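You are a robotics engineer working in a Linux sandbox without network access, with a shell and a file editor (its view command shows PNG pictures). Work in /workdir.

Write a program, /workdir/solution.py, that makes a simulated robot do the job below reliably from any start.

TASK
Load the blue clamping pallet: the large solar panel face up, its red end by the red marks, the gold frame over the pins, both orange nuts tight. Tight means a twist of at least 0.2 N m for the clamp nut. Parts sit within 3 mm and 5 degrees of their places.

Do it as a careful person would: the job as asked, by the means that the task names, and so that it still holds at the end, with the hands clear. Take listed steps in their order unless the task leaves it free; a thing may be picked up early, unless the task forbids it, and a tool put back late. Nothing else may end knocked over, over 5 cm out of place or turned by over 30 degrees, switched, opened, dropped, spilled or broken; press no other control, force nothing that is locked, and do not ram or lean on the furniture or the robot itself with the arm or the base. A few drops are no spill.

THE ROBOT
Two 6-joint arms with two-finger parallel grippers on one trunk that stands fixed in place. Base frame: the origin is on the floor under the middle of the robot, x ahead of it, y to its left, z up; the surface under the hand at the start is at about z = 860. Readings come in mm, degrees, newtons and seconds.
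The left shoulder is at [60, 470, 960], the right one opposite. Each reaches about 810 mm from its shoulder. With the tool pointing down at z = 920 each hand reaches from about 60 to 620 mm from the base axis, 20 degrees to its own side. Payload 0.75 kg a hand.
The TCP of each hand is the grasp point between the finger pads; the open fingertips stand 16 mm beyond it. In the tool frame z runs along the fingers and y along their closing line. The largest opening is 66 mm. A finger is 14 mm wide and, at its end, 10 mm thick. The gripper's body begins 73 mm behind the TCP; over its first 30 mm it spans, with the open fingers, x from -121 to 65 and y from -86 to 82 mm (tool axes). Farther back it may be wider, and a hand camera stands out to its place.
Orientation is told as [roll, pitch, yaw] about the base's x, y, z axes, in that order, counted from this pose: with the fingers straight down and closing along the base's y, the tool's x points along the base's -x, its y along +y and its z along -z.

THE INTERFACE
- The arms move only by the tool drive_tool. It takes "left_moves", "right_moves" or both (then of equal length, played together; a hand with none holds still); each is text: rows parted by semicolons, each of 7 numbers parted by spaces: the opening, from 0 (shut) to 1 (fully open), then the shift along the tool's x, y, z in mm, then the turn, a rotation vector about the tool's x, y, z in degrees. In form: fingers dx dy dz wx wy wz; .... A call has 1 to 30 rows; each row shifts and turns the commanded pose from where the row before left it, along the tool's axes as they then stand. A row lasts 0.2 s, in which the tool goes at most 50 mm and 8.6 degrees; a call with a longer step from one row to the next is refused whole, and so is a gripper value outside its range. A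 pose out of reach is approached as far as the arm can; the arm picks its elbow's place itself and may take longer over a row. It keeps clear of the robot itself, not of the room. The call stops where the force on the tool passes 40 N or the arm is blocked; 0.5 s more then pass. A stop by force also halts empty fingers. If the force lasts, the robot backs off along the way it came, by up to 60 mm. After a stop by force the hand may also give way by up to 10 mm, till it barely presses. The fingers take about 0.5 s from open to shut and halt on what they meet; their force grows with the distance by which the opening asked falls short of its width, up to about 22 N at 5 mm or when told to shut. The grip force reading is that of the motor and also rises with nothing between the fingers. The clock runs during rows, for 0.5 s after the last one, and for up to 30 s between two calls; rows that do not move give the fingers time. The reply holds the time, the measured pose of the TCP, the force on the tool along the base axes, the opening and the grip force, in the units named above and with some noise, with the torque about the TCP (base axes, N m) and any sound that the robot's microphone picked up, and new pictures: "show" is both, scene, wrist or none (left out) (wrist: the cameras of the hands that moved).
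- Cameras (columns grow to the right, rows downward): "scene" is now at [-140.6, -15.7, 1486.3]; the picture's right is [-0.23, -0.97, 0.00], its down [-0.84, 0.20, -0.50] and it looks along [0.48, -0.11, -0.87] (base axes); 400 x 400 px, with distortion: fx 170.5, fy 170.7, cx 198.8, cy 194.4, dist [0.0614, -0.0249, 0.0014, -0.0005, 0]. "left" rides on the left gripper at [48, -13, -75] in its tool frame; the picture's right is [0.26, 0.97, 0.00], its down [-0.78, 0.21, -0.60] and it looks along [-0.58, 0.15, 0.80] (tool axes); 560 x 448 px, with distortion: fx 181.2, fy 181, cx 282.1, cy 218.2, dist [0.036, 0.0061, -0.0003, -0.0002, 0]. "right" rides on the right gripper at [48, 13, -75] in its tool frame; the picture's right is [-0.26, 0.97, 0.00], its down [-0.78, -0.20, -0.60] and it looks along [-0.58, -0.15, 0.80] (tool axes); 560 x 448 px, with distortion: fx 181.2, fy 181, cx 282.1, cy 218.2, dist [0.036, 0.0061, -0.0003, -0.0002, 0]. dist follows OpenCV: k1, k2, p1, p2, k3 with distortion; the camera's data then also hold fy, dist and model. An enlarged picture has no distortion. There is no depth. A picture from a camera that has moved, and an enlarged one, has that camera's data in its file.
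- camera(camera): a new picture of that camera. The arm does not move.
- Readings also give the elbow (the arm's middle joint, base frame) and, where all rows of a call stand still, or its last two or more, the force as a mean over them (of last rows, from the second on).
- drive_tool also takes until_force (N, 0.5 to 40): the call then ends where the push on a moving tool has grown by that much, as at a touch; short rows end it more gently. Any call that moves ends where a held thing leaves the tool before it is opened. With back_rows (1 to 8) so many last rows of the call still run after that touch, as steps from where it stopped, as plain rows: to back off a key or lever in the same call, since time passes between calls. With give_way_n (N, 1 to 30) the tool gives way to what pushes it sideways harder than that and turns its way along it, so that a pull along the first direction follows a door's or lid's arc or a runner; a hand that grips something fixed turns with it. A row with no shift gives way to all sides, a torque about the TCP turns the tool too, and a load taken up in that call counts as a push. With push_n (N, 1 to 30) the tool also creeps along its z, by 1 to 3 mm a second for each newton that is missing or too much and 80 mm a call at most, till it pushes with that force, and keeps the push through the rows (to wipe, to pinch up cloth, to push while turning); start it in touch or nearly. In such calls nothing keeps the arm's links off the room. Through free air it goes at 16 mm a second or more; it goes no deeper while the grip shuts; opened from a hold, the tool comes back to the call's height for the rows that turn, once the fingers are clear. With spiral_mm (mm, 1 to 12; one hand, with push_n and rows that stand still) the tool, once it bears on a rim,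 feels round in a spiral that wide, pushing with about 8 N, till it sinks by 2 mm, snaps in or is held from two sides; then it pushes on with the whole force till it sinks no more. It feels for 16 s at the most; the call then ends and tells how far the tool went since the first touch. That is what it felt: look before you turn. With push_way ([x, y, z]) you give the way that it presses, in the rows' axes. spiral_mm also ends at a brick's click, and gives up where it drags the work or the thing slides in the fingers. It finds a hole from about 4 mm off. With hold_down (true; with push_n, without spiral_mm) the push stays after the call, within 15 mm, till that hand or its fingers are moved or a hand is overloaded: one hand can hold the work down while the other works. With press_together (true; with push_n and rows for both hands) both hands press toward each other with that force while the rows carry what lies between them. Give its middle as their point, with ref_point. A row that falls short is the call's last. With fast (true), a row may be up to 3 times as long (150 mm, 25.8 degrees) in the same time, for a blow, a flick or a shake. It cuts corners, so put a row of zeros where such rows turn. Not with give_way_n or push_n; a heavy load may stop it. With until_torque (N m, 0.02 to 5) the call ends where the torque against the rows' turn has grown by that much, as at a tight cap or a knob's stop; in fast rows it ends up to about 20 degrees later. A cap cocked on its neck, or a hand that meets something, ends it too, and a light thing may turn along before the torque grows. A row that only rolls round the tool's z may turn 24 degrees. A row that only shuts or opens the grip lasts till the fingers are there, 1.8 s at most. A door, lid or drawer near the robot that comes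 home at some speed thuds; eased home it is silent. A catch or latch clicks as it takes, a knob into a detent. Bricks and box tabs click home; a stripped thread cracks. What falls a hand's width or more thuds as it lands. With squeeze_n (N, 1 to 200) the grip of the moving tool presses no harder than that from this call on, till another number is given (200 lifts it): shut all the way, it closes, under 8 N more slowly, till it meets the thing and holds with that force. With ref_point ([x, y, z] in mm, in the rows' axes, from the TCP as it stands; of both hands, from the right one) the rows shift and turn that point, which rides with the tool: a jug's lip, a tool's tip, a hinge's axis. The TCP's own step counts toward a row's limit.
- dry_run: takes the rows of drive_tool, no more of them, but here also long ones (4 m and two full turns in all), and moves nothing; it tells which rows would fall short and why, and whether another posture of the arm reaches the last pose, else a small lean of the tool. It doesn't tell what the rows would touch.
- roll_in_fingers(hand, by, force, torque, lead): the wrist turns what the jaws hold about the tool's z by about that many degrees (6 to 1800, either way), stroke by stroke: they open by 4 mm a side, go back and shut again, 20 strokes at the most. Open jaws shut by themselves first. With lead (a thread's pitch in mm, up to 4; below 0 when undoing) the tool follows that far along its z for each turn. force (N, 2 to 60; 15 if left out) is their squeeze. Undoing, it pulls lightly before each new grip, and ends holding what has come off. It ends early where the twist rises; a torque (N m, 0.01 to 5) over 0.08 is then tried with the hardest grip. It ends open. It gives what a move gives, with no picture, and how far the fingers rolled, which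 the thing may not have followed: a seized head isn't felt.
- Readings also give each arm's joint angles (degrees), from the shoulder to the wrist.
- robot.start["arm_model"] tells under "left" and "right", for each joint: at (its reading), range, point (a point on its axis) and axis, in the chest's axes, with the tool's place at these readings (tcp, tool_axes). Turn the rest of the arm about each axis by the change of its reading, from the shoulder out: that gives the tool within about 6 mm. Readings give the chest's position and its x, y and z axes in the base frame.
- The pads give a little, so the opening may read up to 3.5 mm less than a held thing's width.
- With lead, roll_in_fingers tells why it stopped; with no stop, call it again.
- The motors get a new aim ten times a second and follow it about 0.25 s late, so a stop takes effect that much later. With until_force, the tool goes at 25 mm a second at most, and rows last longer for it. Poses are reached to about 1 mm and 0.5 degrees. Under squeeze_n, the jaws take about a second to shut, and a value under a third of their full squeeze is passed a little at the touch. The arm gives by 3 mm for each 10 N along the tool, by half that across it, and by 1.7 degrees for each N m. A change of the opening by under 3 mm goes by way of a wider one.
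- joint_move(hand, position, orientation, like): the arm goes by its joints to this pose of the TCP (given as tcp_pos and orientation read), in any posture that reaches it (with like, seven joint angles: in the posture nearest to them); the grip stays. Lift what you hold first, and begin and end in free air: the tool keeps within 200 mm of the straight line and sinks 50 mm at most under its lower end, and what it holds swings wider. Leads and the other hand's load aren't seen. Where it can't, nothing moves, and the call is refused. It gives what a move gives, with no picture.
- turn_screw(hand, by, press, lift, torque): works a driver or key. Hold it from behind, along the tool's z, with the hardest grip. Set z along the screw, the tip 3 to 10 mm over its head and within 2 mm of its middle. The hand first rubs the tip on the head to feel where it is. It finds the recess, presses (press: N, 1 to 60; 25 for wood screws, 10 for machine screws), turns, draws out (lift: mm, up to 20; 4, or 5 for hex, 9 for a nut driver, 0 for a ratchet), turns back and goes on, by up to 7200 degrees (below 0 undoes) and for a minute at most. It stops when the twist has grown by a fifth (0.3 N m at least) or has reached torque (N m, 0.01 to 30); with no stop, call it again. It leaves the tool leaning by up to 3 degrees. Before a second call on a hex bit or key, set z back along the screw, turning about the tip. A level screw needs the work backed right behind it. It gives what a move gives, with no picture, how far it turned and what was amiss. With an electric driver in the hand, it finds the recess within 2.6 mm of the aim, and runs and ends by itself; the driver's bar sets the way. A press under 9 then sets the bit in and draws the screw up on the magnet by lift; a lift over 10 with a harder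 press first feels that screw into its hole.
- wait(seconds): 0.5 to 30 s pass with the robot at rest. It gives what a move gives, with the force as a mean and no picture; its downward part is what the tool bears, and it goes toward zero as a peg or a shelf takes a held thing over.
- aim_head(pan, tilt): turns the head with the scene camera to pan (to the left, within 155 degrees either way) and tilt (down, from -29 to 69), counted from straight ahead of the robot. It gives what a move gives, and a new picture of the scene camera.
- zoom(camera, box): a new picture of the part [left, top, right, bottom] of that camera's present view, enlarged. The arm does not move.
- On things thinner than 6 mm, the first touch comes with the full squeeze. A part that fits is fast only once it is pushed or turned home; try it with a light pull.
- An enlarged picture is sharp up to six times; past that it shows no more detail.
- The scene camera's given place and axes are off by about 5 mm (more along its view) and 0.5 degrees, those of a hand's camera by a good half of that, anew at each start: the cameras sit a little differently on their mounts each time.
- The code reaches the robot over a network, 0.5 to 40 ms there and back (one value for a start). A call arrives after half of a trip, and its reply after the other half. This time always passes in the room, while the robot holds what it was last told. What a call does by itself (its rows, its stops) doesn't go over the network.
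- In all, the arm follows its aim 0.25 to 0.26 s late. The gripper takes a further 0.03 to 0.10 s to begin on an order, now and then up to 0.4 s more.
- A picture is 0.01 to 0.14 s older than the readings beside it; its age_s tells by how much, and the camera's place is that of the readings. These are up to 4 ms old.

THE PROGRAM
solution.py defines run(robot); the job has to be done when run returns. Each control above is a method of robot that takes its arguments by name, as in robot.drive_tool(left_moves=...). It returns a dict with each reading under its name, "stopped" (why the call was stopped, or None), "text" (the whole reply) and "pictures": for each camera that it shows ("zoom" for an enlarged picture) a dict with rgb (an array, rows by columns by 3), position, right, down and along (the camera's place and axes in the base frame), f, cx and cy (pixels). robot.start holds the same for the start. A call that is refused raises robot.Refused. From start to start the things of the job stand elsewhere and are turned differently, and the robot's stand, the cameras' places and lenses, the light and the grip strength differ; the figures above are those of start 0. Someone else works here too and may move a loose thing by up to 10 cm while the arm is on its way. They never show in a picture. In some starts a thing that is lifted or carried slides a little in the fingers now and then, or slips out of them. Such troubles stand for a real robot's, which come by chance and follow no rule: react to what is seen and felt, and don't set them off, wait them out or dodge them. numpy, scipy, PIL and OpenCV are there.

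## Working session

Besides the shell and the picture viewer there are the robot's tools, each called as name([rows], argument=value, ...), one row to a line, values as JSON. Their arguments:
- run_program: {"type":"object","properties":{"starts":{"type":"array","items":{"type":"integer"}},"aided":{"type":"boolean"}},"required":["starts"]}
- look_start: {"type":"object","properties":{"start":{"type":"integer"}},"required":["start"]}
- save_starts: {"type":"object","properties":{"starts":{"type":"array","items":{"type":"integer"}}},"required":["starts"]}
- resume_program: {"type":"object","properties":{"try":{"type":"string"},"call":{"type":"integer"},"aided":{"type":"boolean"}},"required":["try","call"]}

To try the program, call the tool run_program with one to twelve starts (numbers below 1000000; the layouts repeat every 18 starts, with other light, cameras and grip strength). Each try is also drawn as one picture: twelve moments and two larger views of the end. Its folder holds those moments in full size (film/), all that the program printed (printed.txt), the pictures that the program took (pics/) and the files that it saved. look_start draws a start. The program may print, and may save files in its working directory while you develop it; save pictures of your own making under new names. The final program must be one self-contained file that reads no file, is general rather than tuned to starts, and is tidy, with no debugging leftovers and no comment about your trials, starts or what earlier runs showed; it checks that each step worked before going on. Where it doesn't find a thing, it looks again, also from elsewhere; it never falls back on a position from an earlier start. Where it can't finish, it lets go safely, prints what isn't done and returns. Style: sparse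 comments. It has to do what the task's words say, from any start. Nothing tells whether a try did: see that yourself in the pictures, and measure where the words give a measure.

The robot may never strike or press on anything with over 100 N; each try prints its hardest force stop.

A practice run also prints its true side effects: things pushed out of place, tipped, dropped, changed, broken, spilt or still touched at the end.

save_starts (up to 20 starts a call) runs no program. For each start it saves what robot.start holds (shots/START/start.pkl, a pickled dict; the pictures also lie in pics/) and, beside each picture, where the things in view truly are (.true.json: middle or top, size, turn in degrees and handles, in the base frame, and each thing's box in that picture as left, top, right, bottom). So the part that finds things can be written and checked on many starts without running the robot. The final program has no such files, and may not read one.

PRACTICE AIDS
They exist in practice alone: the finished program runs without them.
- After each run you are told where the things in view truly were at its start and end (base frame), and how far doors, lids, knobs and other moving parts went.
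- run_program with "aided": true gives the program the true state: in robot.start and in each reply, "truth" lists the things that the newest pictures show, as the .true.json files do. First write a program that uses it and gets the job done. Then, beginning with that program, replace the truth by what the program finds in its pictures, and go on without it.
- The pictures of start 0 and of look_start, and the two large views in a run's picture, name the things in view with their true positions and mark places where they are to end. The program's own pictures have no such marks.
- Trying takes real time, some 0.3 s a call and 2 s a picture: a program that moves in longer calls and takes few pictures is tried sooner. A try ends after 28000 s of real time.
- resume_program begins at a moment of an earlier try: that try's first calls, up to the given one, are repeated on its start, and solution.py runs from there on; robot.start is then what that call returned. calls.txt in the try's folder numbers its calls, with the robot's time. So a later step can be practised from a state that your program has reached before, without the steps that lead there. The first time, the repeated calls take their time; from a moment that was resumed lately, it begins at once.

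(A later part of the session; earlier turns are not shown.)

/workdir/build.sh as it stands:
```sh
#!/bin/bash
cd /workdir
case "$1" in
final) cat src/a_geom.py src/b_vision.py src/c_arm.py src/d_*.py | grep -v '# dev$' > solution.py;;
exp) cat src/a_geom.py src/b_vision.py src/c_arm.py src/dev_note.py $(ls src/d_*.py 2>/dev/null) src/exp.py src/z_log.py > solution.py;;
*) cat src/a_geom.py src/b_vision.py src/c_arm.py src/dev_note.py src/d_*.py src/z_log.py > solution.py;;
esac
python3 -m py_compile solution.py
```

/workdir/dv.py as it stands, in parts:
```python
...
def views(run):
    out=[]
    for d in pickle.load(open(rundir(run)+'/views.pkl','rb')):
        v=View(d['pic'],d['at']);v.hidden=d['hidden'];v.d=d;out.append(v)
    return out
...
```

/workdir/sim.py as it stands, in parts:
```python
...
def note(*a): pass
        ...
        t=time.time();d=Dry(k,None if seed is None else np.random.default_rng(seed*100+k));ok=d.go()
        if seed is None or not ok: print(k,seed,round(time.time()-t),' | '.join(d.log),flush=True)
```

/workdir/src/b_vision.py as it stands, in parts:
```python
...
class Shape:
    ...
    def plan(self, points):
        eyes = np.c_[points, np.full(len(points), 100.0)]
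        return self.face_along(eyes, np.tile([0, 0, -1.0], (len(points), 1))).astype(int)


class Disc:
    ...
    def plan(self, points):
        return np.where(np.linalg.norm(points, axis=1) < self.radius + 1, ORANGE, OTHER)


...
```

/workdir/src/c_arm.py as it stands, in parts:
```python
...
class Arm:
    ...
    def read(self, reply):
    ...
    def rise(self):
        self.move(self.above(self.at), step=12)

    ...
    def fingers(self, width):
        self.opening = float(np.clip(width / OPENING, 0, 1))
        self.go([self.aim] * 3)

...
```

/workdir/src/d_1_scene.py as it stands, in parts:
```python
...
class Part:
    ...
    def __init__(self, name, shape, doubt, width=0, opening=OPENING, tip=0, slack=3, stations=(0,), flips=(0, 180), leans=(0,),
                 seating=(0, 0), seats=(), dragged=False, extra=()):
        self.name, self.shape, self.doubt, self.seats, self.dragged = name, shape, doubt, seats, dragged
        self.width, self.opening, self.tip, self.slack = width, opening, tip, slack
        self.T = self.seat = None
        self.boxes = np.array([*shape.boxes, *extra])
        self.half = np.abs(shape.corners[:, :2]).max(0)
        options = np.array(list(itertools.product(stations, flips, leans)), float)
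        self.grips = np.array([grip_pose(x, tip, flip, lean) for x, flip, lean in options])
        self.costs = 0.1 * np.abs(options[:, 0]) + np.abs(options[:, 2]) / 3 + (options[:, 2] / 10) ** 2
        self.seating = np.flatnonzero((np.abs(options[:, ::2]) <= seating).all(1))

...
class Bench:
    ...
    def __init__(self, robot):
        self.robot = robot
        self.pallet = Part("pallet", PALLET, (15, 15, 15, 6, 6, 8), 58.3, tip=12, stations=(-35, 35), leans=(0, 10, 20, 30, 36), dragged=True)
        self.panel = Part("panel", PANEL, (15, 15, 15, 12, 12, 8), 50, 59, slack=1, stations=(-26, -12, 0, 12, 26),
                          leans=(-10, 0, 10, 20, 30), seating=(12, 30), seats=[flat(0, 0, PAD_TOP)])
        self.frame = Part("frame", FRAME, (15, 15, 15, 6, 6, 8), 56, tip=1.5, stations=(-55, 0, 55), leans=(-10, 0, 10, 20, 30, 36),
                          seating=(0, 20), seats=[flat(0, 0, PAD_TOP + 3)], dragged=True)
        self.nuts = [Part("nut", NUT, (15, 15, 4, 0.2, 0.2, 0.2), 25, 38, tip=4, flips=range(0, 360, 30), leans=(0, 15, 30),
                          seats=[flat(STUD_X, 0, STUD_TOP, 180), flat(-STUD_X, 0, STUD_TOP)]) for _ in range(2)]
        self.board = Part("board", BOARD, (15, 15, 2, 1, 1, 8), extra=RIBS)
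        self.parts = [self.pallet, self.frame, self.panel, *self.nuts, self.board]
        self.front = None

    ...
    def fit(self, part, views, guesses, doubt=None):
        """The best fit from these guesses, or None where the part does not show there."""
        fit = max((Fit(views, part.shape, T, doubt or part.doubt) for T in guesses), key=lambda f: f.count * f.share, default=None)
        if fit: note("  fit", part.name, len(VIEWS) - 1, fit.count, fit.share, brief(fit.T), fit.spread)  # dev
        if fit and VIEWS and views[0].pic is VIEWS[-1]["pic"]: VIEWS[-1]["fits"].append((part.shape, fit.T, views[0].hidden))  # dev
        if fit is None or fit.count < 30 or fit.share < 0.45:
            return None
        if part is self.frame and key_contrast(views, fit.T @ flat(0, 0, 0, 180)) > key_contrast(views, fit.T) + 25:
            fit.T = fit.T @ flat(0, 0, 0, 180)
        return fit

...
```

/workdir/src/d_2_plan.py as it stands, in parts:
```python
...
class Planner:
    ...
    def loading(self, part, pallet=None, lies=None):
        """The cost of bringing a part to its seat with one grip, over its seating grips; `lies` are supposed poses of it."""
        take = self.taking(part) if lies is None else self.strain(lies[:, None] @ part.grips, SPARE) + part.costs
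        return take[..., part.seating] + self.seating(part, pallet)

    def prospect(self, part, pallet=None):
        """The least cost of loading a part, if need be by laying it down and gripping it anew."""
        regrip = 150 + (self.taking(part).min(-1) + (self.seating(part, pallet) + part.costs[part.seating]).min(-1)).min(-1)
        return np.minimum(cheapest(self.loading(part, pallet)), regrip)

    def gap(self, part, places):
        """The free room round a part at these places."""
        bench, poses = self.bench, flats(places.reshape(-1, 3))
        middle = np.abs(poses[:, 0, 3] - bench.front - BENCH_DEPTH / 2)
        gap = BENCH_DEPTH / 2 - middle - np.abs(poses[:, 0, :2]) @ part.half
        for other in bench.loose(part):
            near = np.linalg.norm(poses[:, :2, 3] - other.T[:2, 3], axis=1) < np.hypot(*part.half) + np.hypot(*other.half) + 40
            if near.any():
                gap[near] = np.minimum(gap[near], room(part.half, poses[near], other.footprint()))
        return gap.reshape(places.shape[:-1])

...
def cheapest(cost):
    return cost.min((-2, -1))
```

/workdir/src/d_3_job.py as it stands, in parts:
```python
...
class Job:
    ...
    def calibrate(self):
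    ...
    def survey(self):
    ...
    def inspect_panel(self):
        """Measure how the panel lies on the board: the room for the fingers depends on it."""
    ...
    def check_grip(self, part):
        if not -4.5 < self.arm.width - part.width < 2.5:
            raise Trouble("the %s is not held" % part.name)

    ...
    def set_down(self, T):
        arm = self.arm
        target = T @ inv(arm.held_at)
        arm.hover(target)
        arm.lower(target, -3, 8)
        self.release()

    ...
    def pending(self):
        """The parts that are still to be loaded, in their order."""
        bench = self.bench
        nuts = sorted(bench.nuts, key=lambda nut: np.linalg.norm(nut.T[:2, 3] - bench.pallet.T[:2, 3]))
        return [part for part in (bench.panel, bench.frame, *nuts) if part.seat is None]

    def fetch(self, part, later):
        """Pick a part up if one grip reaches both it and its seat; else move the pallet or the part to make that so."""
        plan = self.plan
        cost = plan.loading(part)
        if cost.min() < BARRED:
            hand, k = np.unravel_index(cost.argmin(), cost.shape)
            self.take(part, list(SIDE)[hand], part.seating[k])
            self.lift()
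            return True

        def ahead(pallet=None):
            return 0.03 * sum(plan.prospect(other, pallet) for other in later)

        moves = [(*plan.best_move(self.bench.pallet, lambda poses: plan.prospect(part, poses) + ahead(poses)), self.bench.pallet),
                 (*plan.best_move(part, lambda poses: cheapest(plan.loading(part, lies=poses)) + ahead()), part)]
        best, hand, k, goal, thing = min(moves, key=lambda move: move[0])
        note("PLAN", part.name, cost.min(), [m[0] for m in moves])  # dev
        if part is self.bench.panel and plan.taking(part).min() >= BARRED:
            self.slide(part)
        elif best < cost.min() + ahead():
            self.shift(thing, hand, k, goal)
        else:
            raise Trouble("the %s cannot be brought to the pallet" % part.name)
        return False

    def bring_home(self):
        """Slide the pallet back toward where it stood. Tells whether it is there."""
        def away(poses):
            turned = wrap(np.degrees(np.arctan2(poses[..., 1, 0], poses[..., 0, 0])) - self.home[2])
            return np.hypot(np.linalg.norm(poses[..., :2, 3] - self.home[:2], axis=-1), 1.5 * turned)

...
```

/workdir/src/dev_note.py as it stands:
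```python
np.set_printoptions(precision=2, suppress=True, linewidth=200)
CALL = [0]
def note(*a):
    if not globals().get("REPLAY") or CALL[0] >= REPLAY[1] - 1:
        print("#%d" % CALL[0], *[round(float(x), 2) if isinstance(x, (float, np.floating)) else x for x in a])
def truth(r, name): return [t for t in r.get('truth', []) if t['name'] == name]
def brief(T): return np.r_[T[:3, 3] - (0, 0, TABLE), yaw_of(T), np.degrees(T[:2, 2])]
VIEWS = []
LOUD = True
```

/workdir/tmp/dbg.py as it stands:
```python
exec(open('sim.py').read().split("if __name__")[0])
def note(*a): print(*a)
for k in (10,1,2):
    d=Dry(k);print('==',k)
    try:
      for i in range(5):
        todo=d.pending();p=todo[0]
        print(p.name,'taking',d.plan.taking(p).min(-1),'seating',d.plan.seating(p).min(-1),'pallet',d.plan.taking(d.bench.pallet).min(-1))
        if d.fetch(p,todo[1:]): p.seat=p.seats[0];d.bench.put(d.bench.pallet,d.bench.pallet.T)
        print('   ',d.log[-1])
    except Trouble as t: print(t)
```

```bash
cd /workdir && sed -i '1s/.*/exec(open("sim.py").read().rsplit("if __name__",1)[0])/' tmp/dbg.py && python3 tmp/dbg.py
```

```text
== 10
panel taking [2572.27    8.6 ] seating [   0.   1394.93] pallet [   4.35 1389.73]
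PLAN panel 1435.47557185089 [np.float64(185.99212867932212), inf]
    pallet:l -35/0 ->358,70,-60
panel taking [2572.27    8.6 ] seating [0. 0.] pallet [3.5  9.82]
PLAN panel 1284.391017463863 [np.float64(182.1539499267686), inf]
    pallet:l -35/0 ->358,70,+0
panel taking [2572.27    8.6 ] seating [0. 0.] pallet [3.5  9.82]
PLAN panel 1284.391017463863 [np.float64(182.1539499267686), inf]
    pallet:l -35/0 ->358,70,+0
panel taking [2572.27    8.6 ] seating [0. 0.] pallet [3.5  9.82]
PLAN panel 1284.391017463863 [np.float64(182.1539499267686), inf]
    pallet:l -35/0 ->358,70,+0
panel taking [2572.27    8.6 ] seating [0. 0.] pallet [3.5  9.82]
PLAN panel 1284.391017463863 [np.float64(182.1539499267686), inf]
    pallet:l -35/0 ->358,70,+0
== 1
panel taking [1730.03    9.25] seating [0.   2.18] pallet [ 3.5 17.9]
PLAN panel 1045.6744338829683 [np.float64(280.6230537434522), np.float64(1909.6990386238474)]
    pallet:l -35/0 ->398,40,-15
panel taking [1730.03    9.25] seating [0. 0.] pallet [ 3.5 10.2]
PLAN panel 1035.82347195355 [np.float64(279.669638828528), np.float64(1454.5590072792133)]
    pallet:l -35/0 ->398,40,+0
panel taking [1730.03    9.25] seating [0. 0.] pallet [ 3.5 10.2]
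PLAN panel 1035.82347195355 [np.float64(279.669638828528), np.float64(1454.5590072792133)]
    pallet:l -35/0 ->398,40,+0
panel taking [1730.03    9.25] seating [0. 0.] pallet [ 3.5 10.2]
PLAN panel 1035.82347195355 [np.float64(279.669638828528), np.float64(1454.5590072792133)]
    pallet:l -35/0 ->398,40,+0
panel taking [1730.03    9.25] seating [0. 0.] pallet [ 3.5 10.2]
PLAN panel 1035.82347195355 [np.float64(279.669638828528), np.float64(1454.5590072792133)]
    pallet:l -35/0 ->398,40,+0
== 2
panel taking [3046.65    4.33] seating [   2.1  1182.25] pallet [17.67 27.19]
PLAN panel 1202.4463841028903 [np.float64(126.46117466501208), np.float64(240.48520798345382)]
    pallet:l +35/20 ->438,80,-15
panel taking [3046.65    4.33] seating [0.   1.49] pallet [ 3.5  18.13]
    PANEL:r -12/30
frame taking [ 0.   19.37] seating [   0.   1315.81] pallet [ 3.5  18.13]
    FRAME:l +0/0
nut taking [   0.   2286.14] seating [1126.2  4204.88] pallet [ 3.5  18.13]
PLAN nut 1126.20194143861 [np.float64(5.022391203490194), np.float64(1160.2298674142173)]
    pallet:l +35/0 ->408,100,-15
nut taking [   0.   2286.14] seating [   0.   4213.25] pallet [ 3.5  18.02]
    NUT:l +0/0
```

```bash
cd /workdir && python3 - <<'E'
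s=open('src/d_2_plan.py').read()
a=s.index('    def prospect(');b=s.index('    def gap(')
s=s[:a]+s[b:]
open('src/d_2_plan.py','w').write(s)
s=open('src/d_3_job.py').read()
s=s.replace("0.03 * sum(plan.prospect(other, pallet) for other in later)","0.02 * sum(cheapest(plan.loading(other, pallet)) for other in later)")
s=s.replace("lambda poses: plan.prospect(part, poses) + ahead(poses))","lambda poses: cheapest(plan.loading(part, poses)) + ahead(poses))")
open('src/d_3_job.py','w').write(s)
s=open('src/d_1_scene.py').read()
s=s.replace("stations=(-26, -12, 0, 12, 26)","stations=(-27, -16, -8, 0, 8, 16, 27)").replace("seating=(12, 30)","seating=(27, 30)")
s=s.replace("self.costs = 0.1 * np.abs(options[:, 0]) + np.abs(options[:, 2]) / 3 + (options[:, 2] / 10) ** 2","self.costs = 25 * (options[:, 0] / self.half[0]) ** 2 + np.abs(options[:, 2]) / 3 + (options[:, 2] / 10) ** 2")
open('src/d_1_scene.py','w').write(s)
s=open('sim.py').read()
s=s.replace("print(k,seed,round(time.time()-t),' | '.join(d.log),flush=True)","print(k,seed,round(time.time()-t),' | '.join(d.log[:9]+d.log[9:][-1:]),flush=True)")
open('sim.py','w').write(s)
E
python3 sim.py 0
```

```text
0 None 1 PANEL:r +27/-10 | pallet:r -35/0 ->338,-30,-15 | FRAME:l +0/10 | pallet:l -35/0 ->338,100,-75 | NUT:l +0/0 | NUT:l +0/0 | pallet:r +35/20 ->348,-90,+90
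1 None 2 pallet:l -35/0 ->398,50,-15 | PANEL:r -27/30 | frame:r -55/36 ->498,100,+0 | pallet:l -35/0 ->398,100,+0 | FRAME:l +0/-10 | NUT:l +0/0 | NUT:l +0/0 | pallet:l -35/0 ->428,40,+15
2 None 1 pallet:l +35/20 ->428,40,-15 | PANEL:r -8/20 | FRAME:l +0/-10 | pallet:l +35/0 ->408,100,-15 | NUT:l +0/0 | NUT:l +0/0 | pallet:l +35/10 ->488,60,+30
3 None 1 PANEL:r +0/0 | pallet:r -35/0 ->328,-20,-15 | FRAME:l +0/0 | pallet:l -35/0 ->358,60,+30 | NUT:l +0/0 | NUT:l +0/0 | pallet:r -35/10 ->368,-70,-15
4 None 2 PANEL:r +16/30 | pallet:r +35/36 ->489,50,-45 | FRAME:l +0/20 | pallet:l +35/10 ->489,160,+30 | NUT:l +0/0 | NUT:l +0/0 | pallet:l -35/20 ->509,40,+45 | pallet:r +35/36 ->549,0,-30
5 None 0 PANEL:r -16/10 | FRAME:l +0/0 | NUT:l +0/0 | NUT:l +0/0
6 None 1 PANEL:r +8/10 | FRAME:l +0/0 | pallet:l +35/0 ->328,90,-15 | NUT:l +0/0 | NUT:l +0/0 | pallet:l +35/0 ->338,30,+15
7 None 1 PANEL:r +0/0 | FRAME:l +0/10 | pallet:l -35/0 ->318,80,-15 | NUT:l +0/0 | NUT:l +0/0 | pallet:l -35/0 ->328,-20,+15
8 None 1 PANEL:r +8/-10 | pallet:r +35/0 ->398,-30,+15 | FRAME:l +0/20 | pallet:l -35/10 ->448,120,-60 | NUT:l +0/0 | NUT:l +0/0 | pallet:r +35/36 ->468,-80,+45
9 None 1 pallet:l -35/0 ->408,40,-105 | PANEL:r +8/20 | FRAME:l +0/0 | pallet:l -35/0 ->418,160,+0 | NUT:l +0/0 | NUT:l +0/0 | pallet:l -35/10 ->478,70,+105
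10 None 1 pallet:l -35/10 ->388,-10,+45 | PANEL:r -8/0 | FRAME:l +0/20 | pallet:l -35/10 ->408,100,+45 | NUT:l +0/0 | NUT:l +0/0 | pallet:l -35/0 ->418,20,-90
11 None 1 PANEL:r +0/20 | FRAME:l +0/0 | pallet:l -35/0 ->388,120,-15 | NUT:l +0/0 | NUT:l +0/0 | pallet:l -35/0 ->378,50,+15
12 None 1 PANEL:r +0/30 | FRAME:l +0/0 | pallet:l +35/0 ->378,80,+30 | NUT:l +0/0 | NUT:l +0/0 | pallet:l +35/0 ->408,50,-30
13 None 1 PANEL:r +0/0 | FRAME:l +0/10 | pallet:l -35/0 ->368,60,+75 | NUT:l +0/0 | NUT:l +0/0 | pallet:l -35/0 ->368,-20,-75
14 None 1 PANEL:r +0/20 | FRAME:l +0/0 | pallet:l +35/0 ->368,70,-60 | NUT:l +0/0 | NUT:l +0/0 | pallet:l +35/0 ->388,40,+60
15 None 3 slide [-32.  70.   0.] | PANEL:r +0/0 | pallet:r -35/0 ->328,0,-60 | FRAME:l +0/0 | pallet:l -35/0 ->368,70,+30 | NUT:l +0/0 | NUT:l +0/0 | pallet:r -35/10 ->398,-70,+29
16 None 0 PANEL:l +0/20 | FRAME:l +0/0 | NUT:l +0/0 | NUT:l +0/0
17 None 1 pallet:l -35/10 ->358,0,+0 | PANEL:r +0/0 | FRAME:l +0/0 | pallet:l -35/0 ->368,120,+0 | NUT:l +0/0 | NUT:l +0/0 | pallet:l -35/10 ->428,0,+0
```

```bash
cd /workdir && (nohup python3 sim.py 10 > tmp/sim10.txt 2>&1 &) ; sleep 3; cat >> src/d_3_job.py <<'E'

    def advance(self):
        """Do the next piece of the job. Tells whether any was left."""
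        bench = self.bench
        if not self.surveyed:
            self.survey()
        parts = self.pending()
        if len(parts) <= 2: return False  # dev
        if parts:
            part = parts[0]
            if part is bench.panel and not self.inspected:
                self.inspect_panel()
            if self.fetch(part, parts[1:]):
                {"panel": self.place_panel, "frame": self.place_frame}[part.name](part)
            return True
        return not self.bring_home()

    def let_go(self):
        """Put back what the hand holds, and take the hand away."""
        arm = self.arm
        self.surveyed = False
        if arm is None:
            return
        try:
            if arm.held and self.origin is not None:
                self.check_grip(arm.held)
                self.set_down(self.origin)
        except Trouble:
            pass
        arm.held = None
        arm.fingers(max(arm.width + 9, 38))
        arm.rise()


def run(robot):
    job = Job(robot)
    job.calibrate()
    for _ in range(12):
        try:
            if not job.advance():
                break
        except (Trouble, robot.Refused) as trouble:
            note("TROUBLE", trouble)  # dev
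            break  # dev
            job.let_go()
E
sed -i 's/^LOUD = True/LOUD = False/' src/dev_note.py && ./build.sh
```

```text
(no output)
```

run_program(starts=[13])

```text
start 13: the program crashed; ended at 119 s after 130 calls; force stops 0; side effects: none; picture: runs/020_start13/film.png
truly, at the start (base frame, mm): clamping pallet middle [373.0, -23.0, 878.0], turned -39.0 degrees; large solar panel middle [379.0, -253.0, 875.0], turned -50.0 degrees; clamp frame middle [369.0, 163.0, 864.0], turned 166.0 degrees; clamp nut middle [354.0, 253.0, 867.0], turned -78.0 degrees; clamp nut middle [446.0, 257.0, 867.0], turned -7.0 degrees; ribbed parts board middle [394.0, -236.0, 867.0], turned -85.0 degrees; stopper switch middle [575.0, 150.0, 924.0], turned to 0.0 degrees (shut 0.0, open 90.0); emergency stop button middle [575.0, -80.0, 939.0], slid to 0.0 (shut 0.0, open 8.0); belt switch middle [575.0, 205.0, 924.0], turned to 50.0 degrees (shut 0.0, open 100.0); clamp switch middle [575.0, 95.0, 924.0], turned to 0.0 degrees (shut 0.0, open 90.0); main switch middle [575.0, -15.0, 923.0], turned to 90.0 degrees (shut 0.0, open 90.0); wiping sponge middle [550.0, -172.0, 871.0]; reset button middle [575.0, 40.0, 917.0], slid to -0.0 (shut 0.0, open 4.0); ink pad middle [553.0, -250.0, 865.0], turned -90.0 degrees; rubber stamp middle [555.0, -312.0, 890.0], turned -2.0 degrees
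truly, at the end (base frame, mm): clamping pallet middle [373.0, -25.0, 878.0], turned -39.0 degrees; large solar panel middle [372.0, -25.0, 879.0], turned -39.0 degrees; clamp frame middle [373.0, -25.0, 885.0], turned -39.0 degrees; clamp nut middle [354.0, 253.0, 867.0], turned -78.0 degrees; clamp nut middle [446.0, 257.0, 867.0], turned -7.0 degrees; emergency stop button middle [575.0, -80.0, 939.0], slid to 0.0 (shut 0.0, open 8.0); reset button middle [575.0, 40.0, 917.0], slid to -0.0 (shut 0.0, open 4.0); ribbed parts board middle [394.0, -236.0, 867.0], turned -85.0 degrees; clamp switch middle [575.0, 95.0, 924.0], turned to 0.0 degrees (shut 0.0, open 90.0); wiping sponge middle [550.0, -172.0, 871.0]; stopper switch middle [575.0, 150.0, 924.0], turned to 0.0 degrees (shut 0.0, open 90.0); ink pad middle [553.0, -250.0, 865.0], turned -90.0 degrees; belt switch middle [575.0, 205.0, 924.0], turned to 50.0 degrees (shut 0.0, open 100.0); rubber stamp middle [555.0, -312.0, 890.0], turned -2.0 degrees; antistatic brush middle [692.0, -172.0, 869.0], turned 10.0 degrees; solar panel middle [750.0, 20.0, 861.0], turned -82.0 degrees
truly, parts that move: stopper switch turns from 0 (shut) to 90 (open) degrees: 0 at the start, 0 to 0 on the way, 0 at the end; emergency stop button slides from 0 (shut) to 8 (open) mm: 0 at the start, 0 to 0 on the way, 0 at the end; belt switch turns from 0 (shut) to 100 (open) degrees: 50 at the start, 50 to 50 on the way, 50 at the end; clamp switch turns from 0 (shut) to 90 (open) degrees: 0 at the start, 0 to 0 on the way, 0 at the end; main switch turns from 0 (shut) to 90 (open) degrees: 90 at the start, 90 to 90 on the way, 90 at the end; reset button slides from 0 (shut) to 4 (open) mm: -0 at the start, -0 to -0 on the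 way, -0 at the end; test button slides from 0 (shut) to 4 (open) mm: -0 at the start, -0 to -0 on the way, -0 at the end
 down [ 0.97 -0.3   1.49 -0.11 -0.31  0.02] [-2.6  2.8  1.7] -5.24
#105   shut 55.3 [-8.8  6.4 -0.2] [ 2.23 -1.4   1.5  -0.5  -0.77  0.07]
#106   seek frame [(0.82, array([373.89, 157.57,  -0.1 , 168.93]))]
#106   fit frame 20 283 0.93 [373.64 156.77   0.28 168.92  -0.24  -0.24] [0.07 0.04 0.1  0.4  0.08 0.05]
#108   fit frame 21 258 0.85 [371.79 159.33  44.05 168.98   1.42  -1.77] [0.07 0.04 0.11 0.41 0.08 0.05]
#108   held [  2.23   0.1    0.76   0.02 -10.64  -0.06]
#110   fit frame 22 304 1.0 [380.19 -26.95  55.44 -35.26  -0.27  -0.33] [0.11 0.07 0.16 0.51 0.13 0.08]
#110   seek pallet [(0.37, array([375.23, -34.96,   0.48, -35.13]))]
#110   fit pallet 22 168 1.0 [373.44 -34.45  -0.39 -35.45   0.37   0.09] [0.23 0.09 0.31 0.77 0.34 0.15]
#110   off [ 0.91  9.74 34.89  0.72 -0.28  0.2 ] [-11.2  17.9  -4.9] 1.04
#116   fit frame 23 304 1.0 [372.54 -34.71  44.87 -35.86   0.58  -0.19] [0.08 0.05 0.12 0.41 0.1  0.06]
#116   fit pallet 23 71 1.0 [373.72 -32.66  -0.43 -35.47   0.34   0.11] [0.54 0.22 0.97 0.5  0.49 0.18]
#116   off [ 0.06 -2.58 24.29  0.11  0.37 -0.38] [ 4.1 -7.4  3. ] 2.96
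#118   fit frame 24 300 0.99 [372.87 -32.34  33.04 -35.7   -2.11   0.99] [0.08 0.05 0.12 0.41 0.1  0.06]
#118   fit pallet 24 72 1.0 [373.48 -33.21  -0.1  -35.44   0.23   0.25] [0.36 0.23 0.79 0.49 0.4  0.2 ]
#118   off [-1.03  0.16 12.13  0.76 -2.33 -0.27] [  7.8 -14.8   1.1] 13.18
#126   fit frame 25 256 0.84 [374.66 -33.    21.59 -35.4    0.68   0.61] [0.15 0.05 0.13 0.47 0.11 0.06]
#126   fit pallet 25 126 0.99 [374.82 -33.83  -0.12 -35.42   0.22   0.31] [0.24 0.11 0.15 0.44 0.2  0.14]
#126   off [-0.61  0.43  0.71 -0.51  0.2   0.02] [ 6.3 -9.1 10.1] -4.09
#130   fit frame 26 298 0.86 [374.17 -33.73  22.28 -35.58   0.66   0.41] [0.06 0.05 0.15 0.52 0.16 0.06]
#130   fit pallet 26 233 1.0 [374.16 -34.23   0.07 -35.54   0.54   0.36] [0.13 0.05 0.17 0.41 0.16 0.06]
#130   SEATED frame [-0.37  0.18  1.21 -0.12  0.06 -0.03]
Traceback (most recent call last):
  File "solution.py", line 1260, in run
    _pk.dump(rec.log,open('calls.pkl','wb'));_pk.dump(VIEWS,open('views.pkl','wb'))
                                             ~~~~~~~~^^^^^^^^^^^^^^^^^^^^^^^^^^^^^^
_pickle.PicklingError: Can't pickle <class '<run_path>.Shape'>: import of module '<run_path>' failed
```

```bash
cd /workdir && python3 - <<'E'
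s=open('src/d_1_scene.py').read()
s=s.replace('''VIEWS[-1]["fits"].append((part.shape, fit.T, views[0].hidden))''','''VIEWS[-1]["fits"].append((shape_name(part.shape), fit.T, views[0].hidden))''')
open('src/d_1_scene.py','w').write(s)
open('src/dev_note.py','a').write('def shape_name(shape): return [k for k, v in globals().items() if v is shape][0]\n')
E
head -c 7500 runs/020_start13/printed.txt | grep -v seek; cat tmp/sim10.txt
```

```text
#2 camera left [ 47.65 -15.3  -74.89] 0.86
#4 camera right [ 49.19  16.48 -72.82] 0.91
#8 front 237.0
#8   fit pallet -1 591 0.87 [376.69 -24.54   0.52 -38.57  -0.18   0.24] [0.6  0.43 0.87 0.28 0.21 0.17]
#8   fit frame -1 842 1.0 [371.14 162.13   0.84 -14.33  -0.51  -0.46] [0.65 0.42 0.92 0.33 0.2  0.15]
#8   fit panel -1 231 0.95 [ 390.74 -259.07    8.5   -50.01   -1.73   -0.79] [6.59 2.61 7.51 2.02 1.78 0.7 ]
#8   fit nut -1 180 1.0 [449.31 257.25  -0.14  -0.59   0.09   0.04] [0.96 0.47 0.99 0.5  0.5  7.99]
#8   fit nut -1 144 1.0 [356.96 252.5   -0.1   -0.13   0.05   0.03] [0.82 0.49 0.99 0.5  0.5  8.  ]
#8   fit board -1 222 0.54 [ 385.71 -213.78   -0.      5.28    0.04   -0.12] [1.14 0.42 0.99 0.48 0.5  0.36]
#10   fit pallet 0 499 0.93 [376.62 -25.73  -1.48 -39.22  -0.17   1.3 ] [0.06 0.16 0.21 0.17 0.21 0.13]
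#11   fit pallet 1 496 0.91 [376.04 -19.86   0.86 -39.39   0.     0.06] [0.05 0.12 0.15 0.12 0.15 0.09]
#13   fit panel 2 304 0.86 [ 383.74 -249.68   15.05  -50.66   -0.7    -0.61] [0.03 0.24 0.18 0.73 0.32 0.14]
#14   fit panel 3 350 1.0 [ 383.78 -248.57   15.08  -50.66   -0.51   -0.26] [0.02 0.16 0.12 0.47 0.21 0.09]
#15   fit board 4 78 0.57 [ 384.13 -201.46   -0.09   -0.59    0.01    0.04] [2.21 2.38 1.97 0.96 0.97 0.97]
#15 TAKE panel right 31 [0. 0. 0. 0. 0. 0.]
#17   fit panel 5 371 0.86 [ 381.99 -249.62   13.5   -51.05    0.3    -0.25] [0.07 0.05 0.24 0.85 0.33 0.09]
#24   fit panel 6 421 0.99 [ 381.92 -249.22   13.87  -50.93    0.     -0.24] [0.04 0.03 0.13 0.4  0.17 0.06]
#32   fit panel 7 421 0.99 [ 382.23 -249.15   13.86  -50.98   -0.05   -0.25] [0.04 0.03 0.11 0.35 0.15 0.05]
#38   down [ 1.09 -0.58  4.58  0.05 -0.03 -0.38] [2.1 2.5 3.3] -4.53
#40   shut 48.9 [-3.2 -1.5  0.2] [ 2.2   0.71  3.21  0.22 -0.76 -0.34]
#41   fit panel 8 362 0.99 [ 380.08 -250.32   14.22  -50.95   -0.04   -0.49] [0.05 0.03 0.13 0.34 0.16 0.06]
#43   fit panel 9 363 0.99 [ 378.98 -251.75   56.95  -50.88    1.06    0.2 ] [0.05 0.03 0.11 0.3  0.15 0.06]
#43   held [-0.45  0.02 -3.57 -0.88  0.1   0.3 ]
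#45   fit panel 10 280 0.78 [379.91 -20.62  72.85 -39.51  -0.12  -0.  ] [0.08 0.05 0.19 0.53 0.25 0.09]
#45   fit pallet 10 184 0.93 [373.67 -19.11  -1.54 -39.66  -0.48  -0.03] [0.1  0.11 0.6  0.66 0.6  0.12]
#45   off [ 6.23  3.25 56.33 -0.25  0.26  0.15] [-11.9 -16.6  -4.1] -8.51
#50   fit panel 11 269 0.75 [372.64 -19.14  31.46 -39.86  -0.57   0.22] [0.08 0.05 0.19 0.54 0.27 0.1 ]
#50   fit pallet 11 222 1.0 [373.15 -19.    -2.   -39.58  -0.09  -0.3 ] [0.06 0.08 0.12 0.3  0.12 0.09]
#50   off [-0.37 -0.26 15.46 -0.09 -0.7  -0.28] [13.5 18.7  0.6] 12.38
#65   fit panel 12 235 0.66 [373.66 -17.62  21.93 -39.64  -0.21  -0.25] [0.08 0.07 0.2  0.77 0.29 0.12]
#65   fit pallet 12 248 1.0 [373.15 -18.46  -1.48 -39.5   -0.02  -0.43] [0.06 0.07 0.11 0.27 0.11 0.08]
#65   off [-0.24  1.11  5.4  -0.02 -0.27 -0.14] [0.6 0.9 2.7] -8.18
#70   fit panel 13 282 0.78 [373.43 -18.05  17.9  -39.53  -0.22  -0.98] [0.08 0.05 0.19 0.56 0.25 0.1 ]
#70   fit pallet 13 243 1.0 [373.56 -18.81  -0.87 -39.56  -0.03  -0.45] [0.06 0.07 0.11 0.27 0.1  0.08]
#70   off [-0.67  0.62  0.76  0.53  0.18  0.03] [ 8.9 12.6 13. ] -12.15
#74   fit panel 14 365 0.86 [371.77 -20.33  17.43 -39.62   0.38  -0.36] [0.08 0.06 0.28 0.81 0.35 0.11]
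#74   fit pallet 14 321 1.0 [372.54 -20.04  -1.4  -39.48  -0.05  -0.51] [0.05 0.06 0.13 0.28 0.14 0.07]
#74   SEATED panel [-0.5  -0.58  0.83 -0.39  0.23 -0.14]
#77   fit pallet 15 404 0.93 [381.97 -10.45  -3.73 -35.31  -0.35  -3.46] [0.17 0.07 0.29 0.34 0.17 0.07]
#78   fit pallet 16 430 1.0 [379.91 -27.82   1.14 -35.14   0.07  -0.07] [0.11 0.05 0.19 0.24 0.11 0.05]
#78 TAKE frame left 14 [  0.     0.     2.72   0.   -10.     0.  ]
#80   fit frame 17 331 1.0 [376.06 156.7    0.45 168.83  -0.77  -0.66] [0.09 0.07 0.2  0.63 0.15 0.06]
#89   fit frame 18 339 1.0 [374.98 155.59   0.12 168.97  -0.49  -0.08] [0.06 0.05 0.13 0.52 0.11 0.05]
#96   fit frame 19 338 1.0 [374.21 155.55  -0.18 168.92  -0.31  -0.05] [0.05 0.04 0.11 0.43 0.09 0.05]
#103   down [ 0.97 -0.3   1.49 -0.11 -0.31  0.02] [-2.6  2.8  1.7] -5.24
#105   shut 55.3 [-8.8  6.4 -0.2] [ 2.23 -1.4   1.5  -0.5  -0.77  0.07]
#106   fit frame 20 283 0.93 [373.64 156.77   0.28 168.92  -0.24  -0.24] [0.07 0.04 0.1  0.4  0.08 0.05]
#108   fit frame 21 258 0.85 [371.79 159.33  44.05 168.98   1.42  -1.77] [0.07 0.04 0.11 0.41 0.08 0.05]
#108   held [  2.23   0.1    0.76   0.02 -10.64  -0.06]
#110   fit frame 22 304 1.0 [380.19 -26.95  55.44 -35.26  -0.27  -0.33] [0.11 0.07 0.16 0.51 0.13 0.08]
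#110   fit pallet 22 168 1.0 [373.44 -34.45  -0.39 -35.45   0.37   0.09] [0.23 0.09 0.31 0.77 0.34 0.15]
#110   off [ 0.91  9.74 34.89  0.72 -0.28  0.2 ] [-11.2  17.9  -4.9] 1.04
#116   fit frame 23 304 1.0 [372.54 -34.71  44.87 -35.86   0.58  -0.19] [0.08 0.05 0.12 0.41 0.1  0.06]
#116   fit pallet 23 71 1.0 [373.72 -32.66  -0.43 -35.47   0.34   0.11] [0.54 0.22 0.97 0.5  0.49 0.18]
#116   off [ 0.06 -2.58 24.29  0.11  0.37 -0.38] [ 4.1 -7.4  3. ] 2.96
#118   fit frame 24 300 0.99 [372.87 -32.34  33.04 -35.7   -2.11   0.99] [0.08 0.05 0.12 0.41 0.1  0.06]
#118   fit pallet 24 72 1.0 [373.48 -33.21  -0.1  -35.44   0.23   0.25] [0.36 0.23 0.79 0.49 0.4  0.2 ]
#118   off [-1.03  0.16 12.13  0.76 -2.33 -0.27] [  7.8 -14.8   1.1] 13.18
#126   fit frame 25 256 0.84 [374.66 -33.    21.59 -35.4    0.68   0.61] [0.15 0.05 0.13 0.47 0.11 0.06]
#126   fit pallet 25 126 0.99 [374.82 -33.83  -0.12 -35.42   0.22   0.31] [0.24 0.11 0.15 0.44 0.2  0.14]
#126   off [-0.61  0.43  0.71 -0.51  0.2   0.02] [ 6.3 -9.1 10.1] -4.09
#130   fit frame 26 298 0.86 [374.17 -33.73  22.28 -35.58   0.66   0.41] [0.06 0.05 0.15 0.52 0.16 0.06]
#130   fit pallet 26 233 1.0 [374.16 -34.23   0.07 -35.54   0.54   0.36] [0.13 0.05 0.17 0.41 0.16 0.06]
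#130   SEATED frame [-0.37  0.18  1.21 -0.12  0.0
1 0 1 [moved pallet [385. 124. -90.]] | panel:r -8/10 ->388,-27,+20 | PANEL:l +8/-10 | TROUBLE the frame cannot be brought to the pallet
1 1 2 [moved pallet [413.  60. -93.]] | pallet:l -35/0 ->408,40,+0 | PANEL:r -27/30 | pallet:l -35/0 ->428,100,-15 | TROUBLE the frame cannot be brought to the pallet
1 2 2 [moved nut [520. 231. -63.]] | pallet:l -35/0 ->409,40,-15 | PANEL:r -27/30 | pallet:l -35/0 ->419,100,-15 | TROUBLE the frame cannot be brought to the pallet
1 5 1 [moved panel [ 394. -292.   95.]] | PANEL:r +8/30 | pallet:l -35/0 ->409,100,-15 | TROUBLE the frame cannot be brought to the pallet
1 6 2 [moved nut [376. 147. -48.]] | pallet:l -35/0 ->405,30,-15 | PANEL:r -27/30 | frame:r -55/36 ->525,100,-15 | TROUBLE the frame cannot be brought to the pallet
1 7 2 [moved frame [567.  10.  78.]] | pallet:l -35/0 ->408,40,-15 | PANEL:r -27/30 | pallet:l -35/0 ->428,110,-15 | TROUBLE the frame cannot be brought to the pallet
1 9 1 [moved pallet [442.  19. -89.]] | PANEL:r -27/30 | pallet:l -35/10 ->413,110,-15 | TROUBLE the frame cannot be brought to the pallet
4 0 2 [moved nut [ 497.  306. -151.]] | PANEL:r +16/30 | pallet:r +35/36 ->499,50,-45 | pallet:l +35/20 ->489,80,-15 | FRAME:l +0/20 | pallet:l +35/0 ->509,160,+45 | NUT:l +0/0 | NUT:l +0/0 | pallet:l +35/36 ->549,20,-45 | TROUBLE the pallet cannot be brought back
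4 8 2 PANEL:r +16/30 | pallet:r +35/36 ->497,50,-45 | pallet:l +35/20 ->487,90,-15 | FRAME:l +0/10 | pallet:l +35/0 ->497,160,+45 | TROUBLE the nut cannot be brought to the pallet
```

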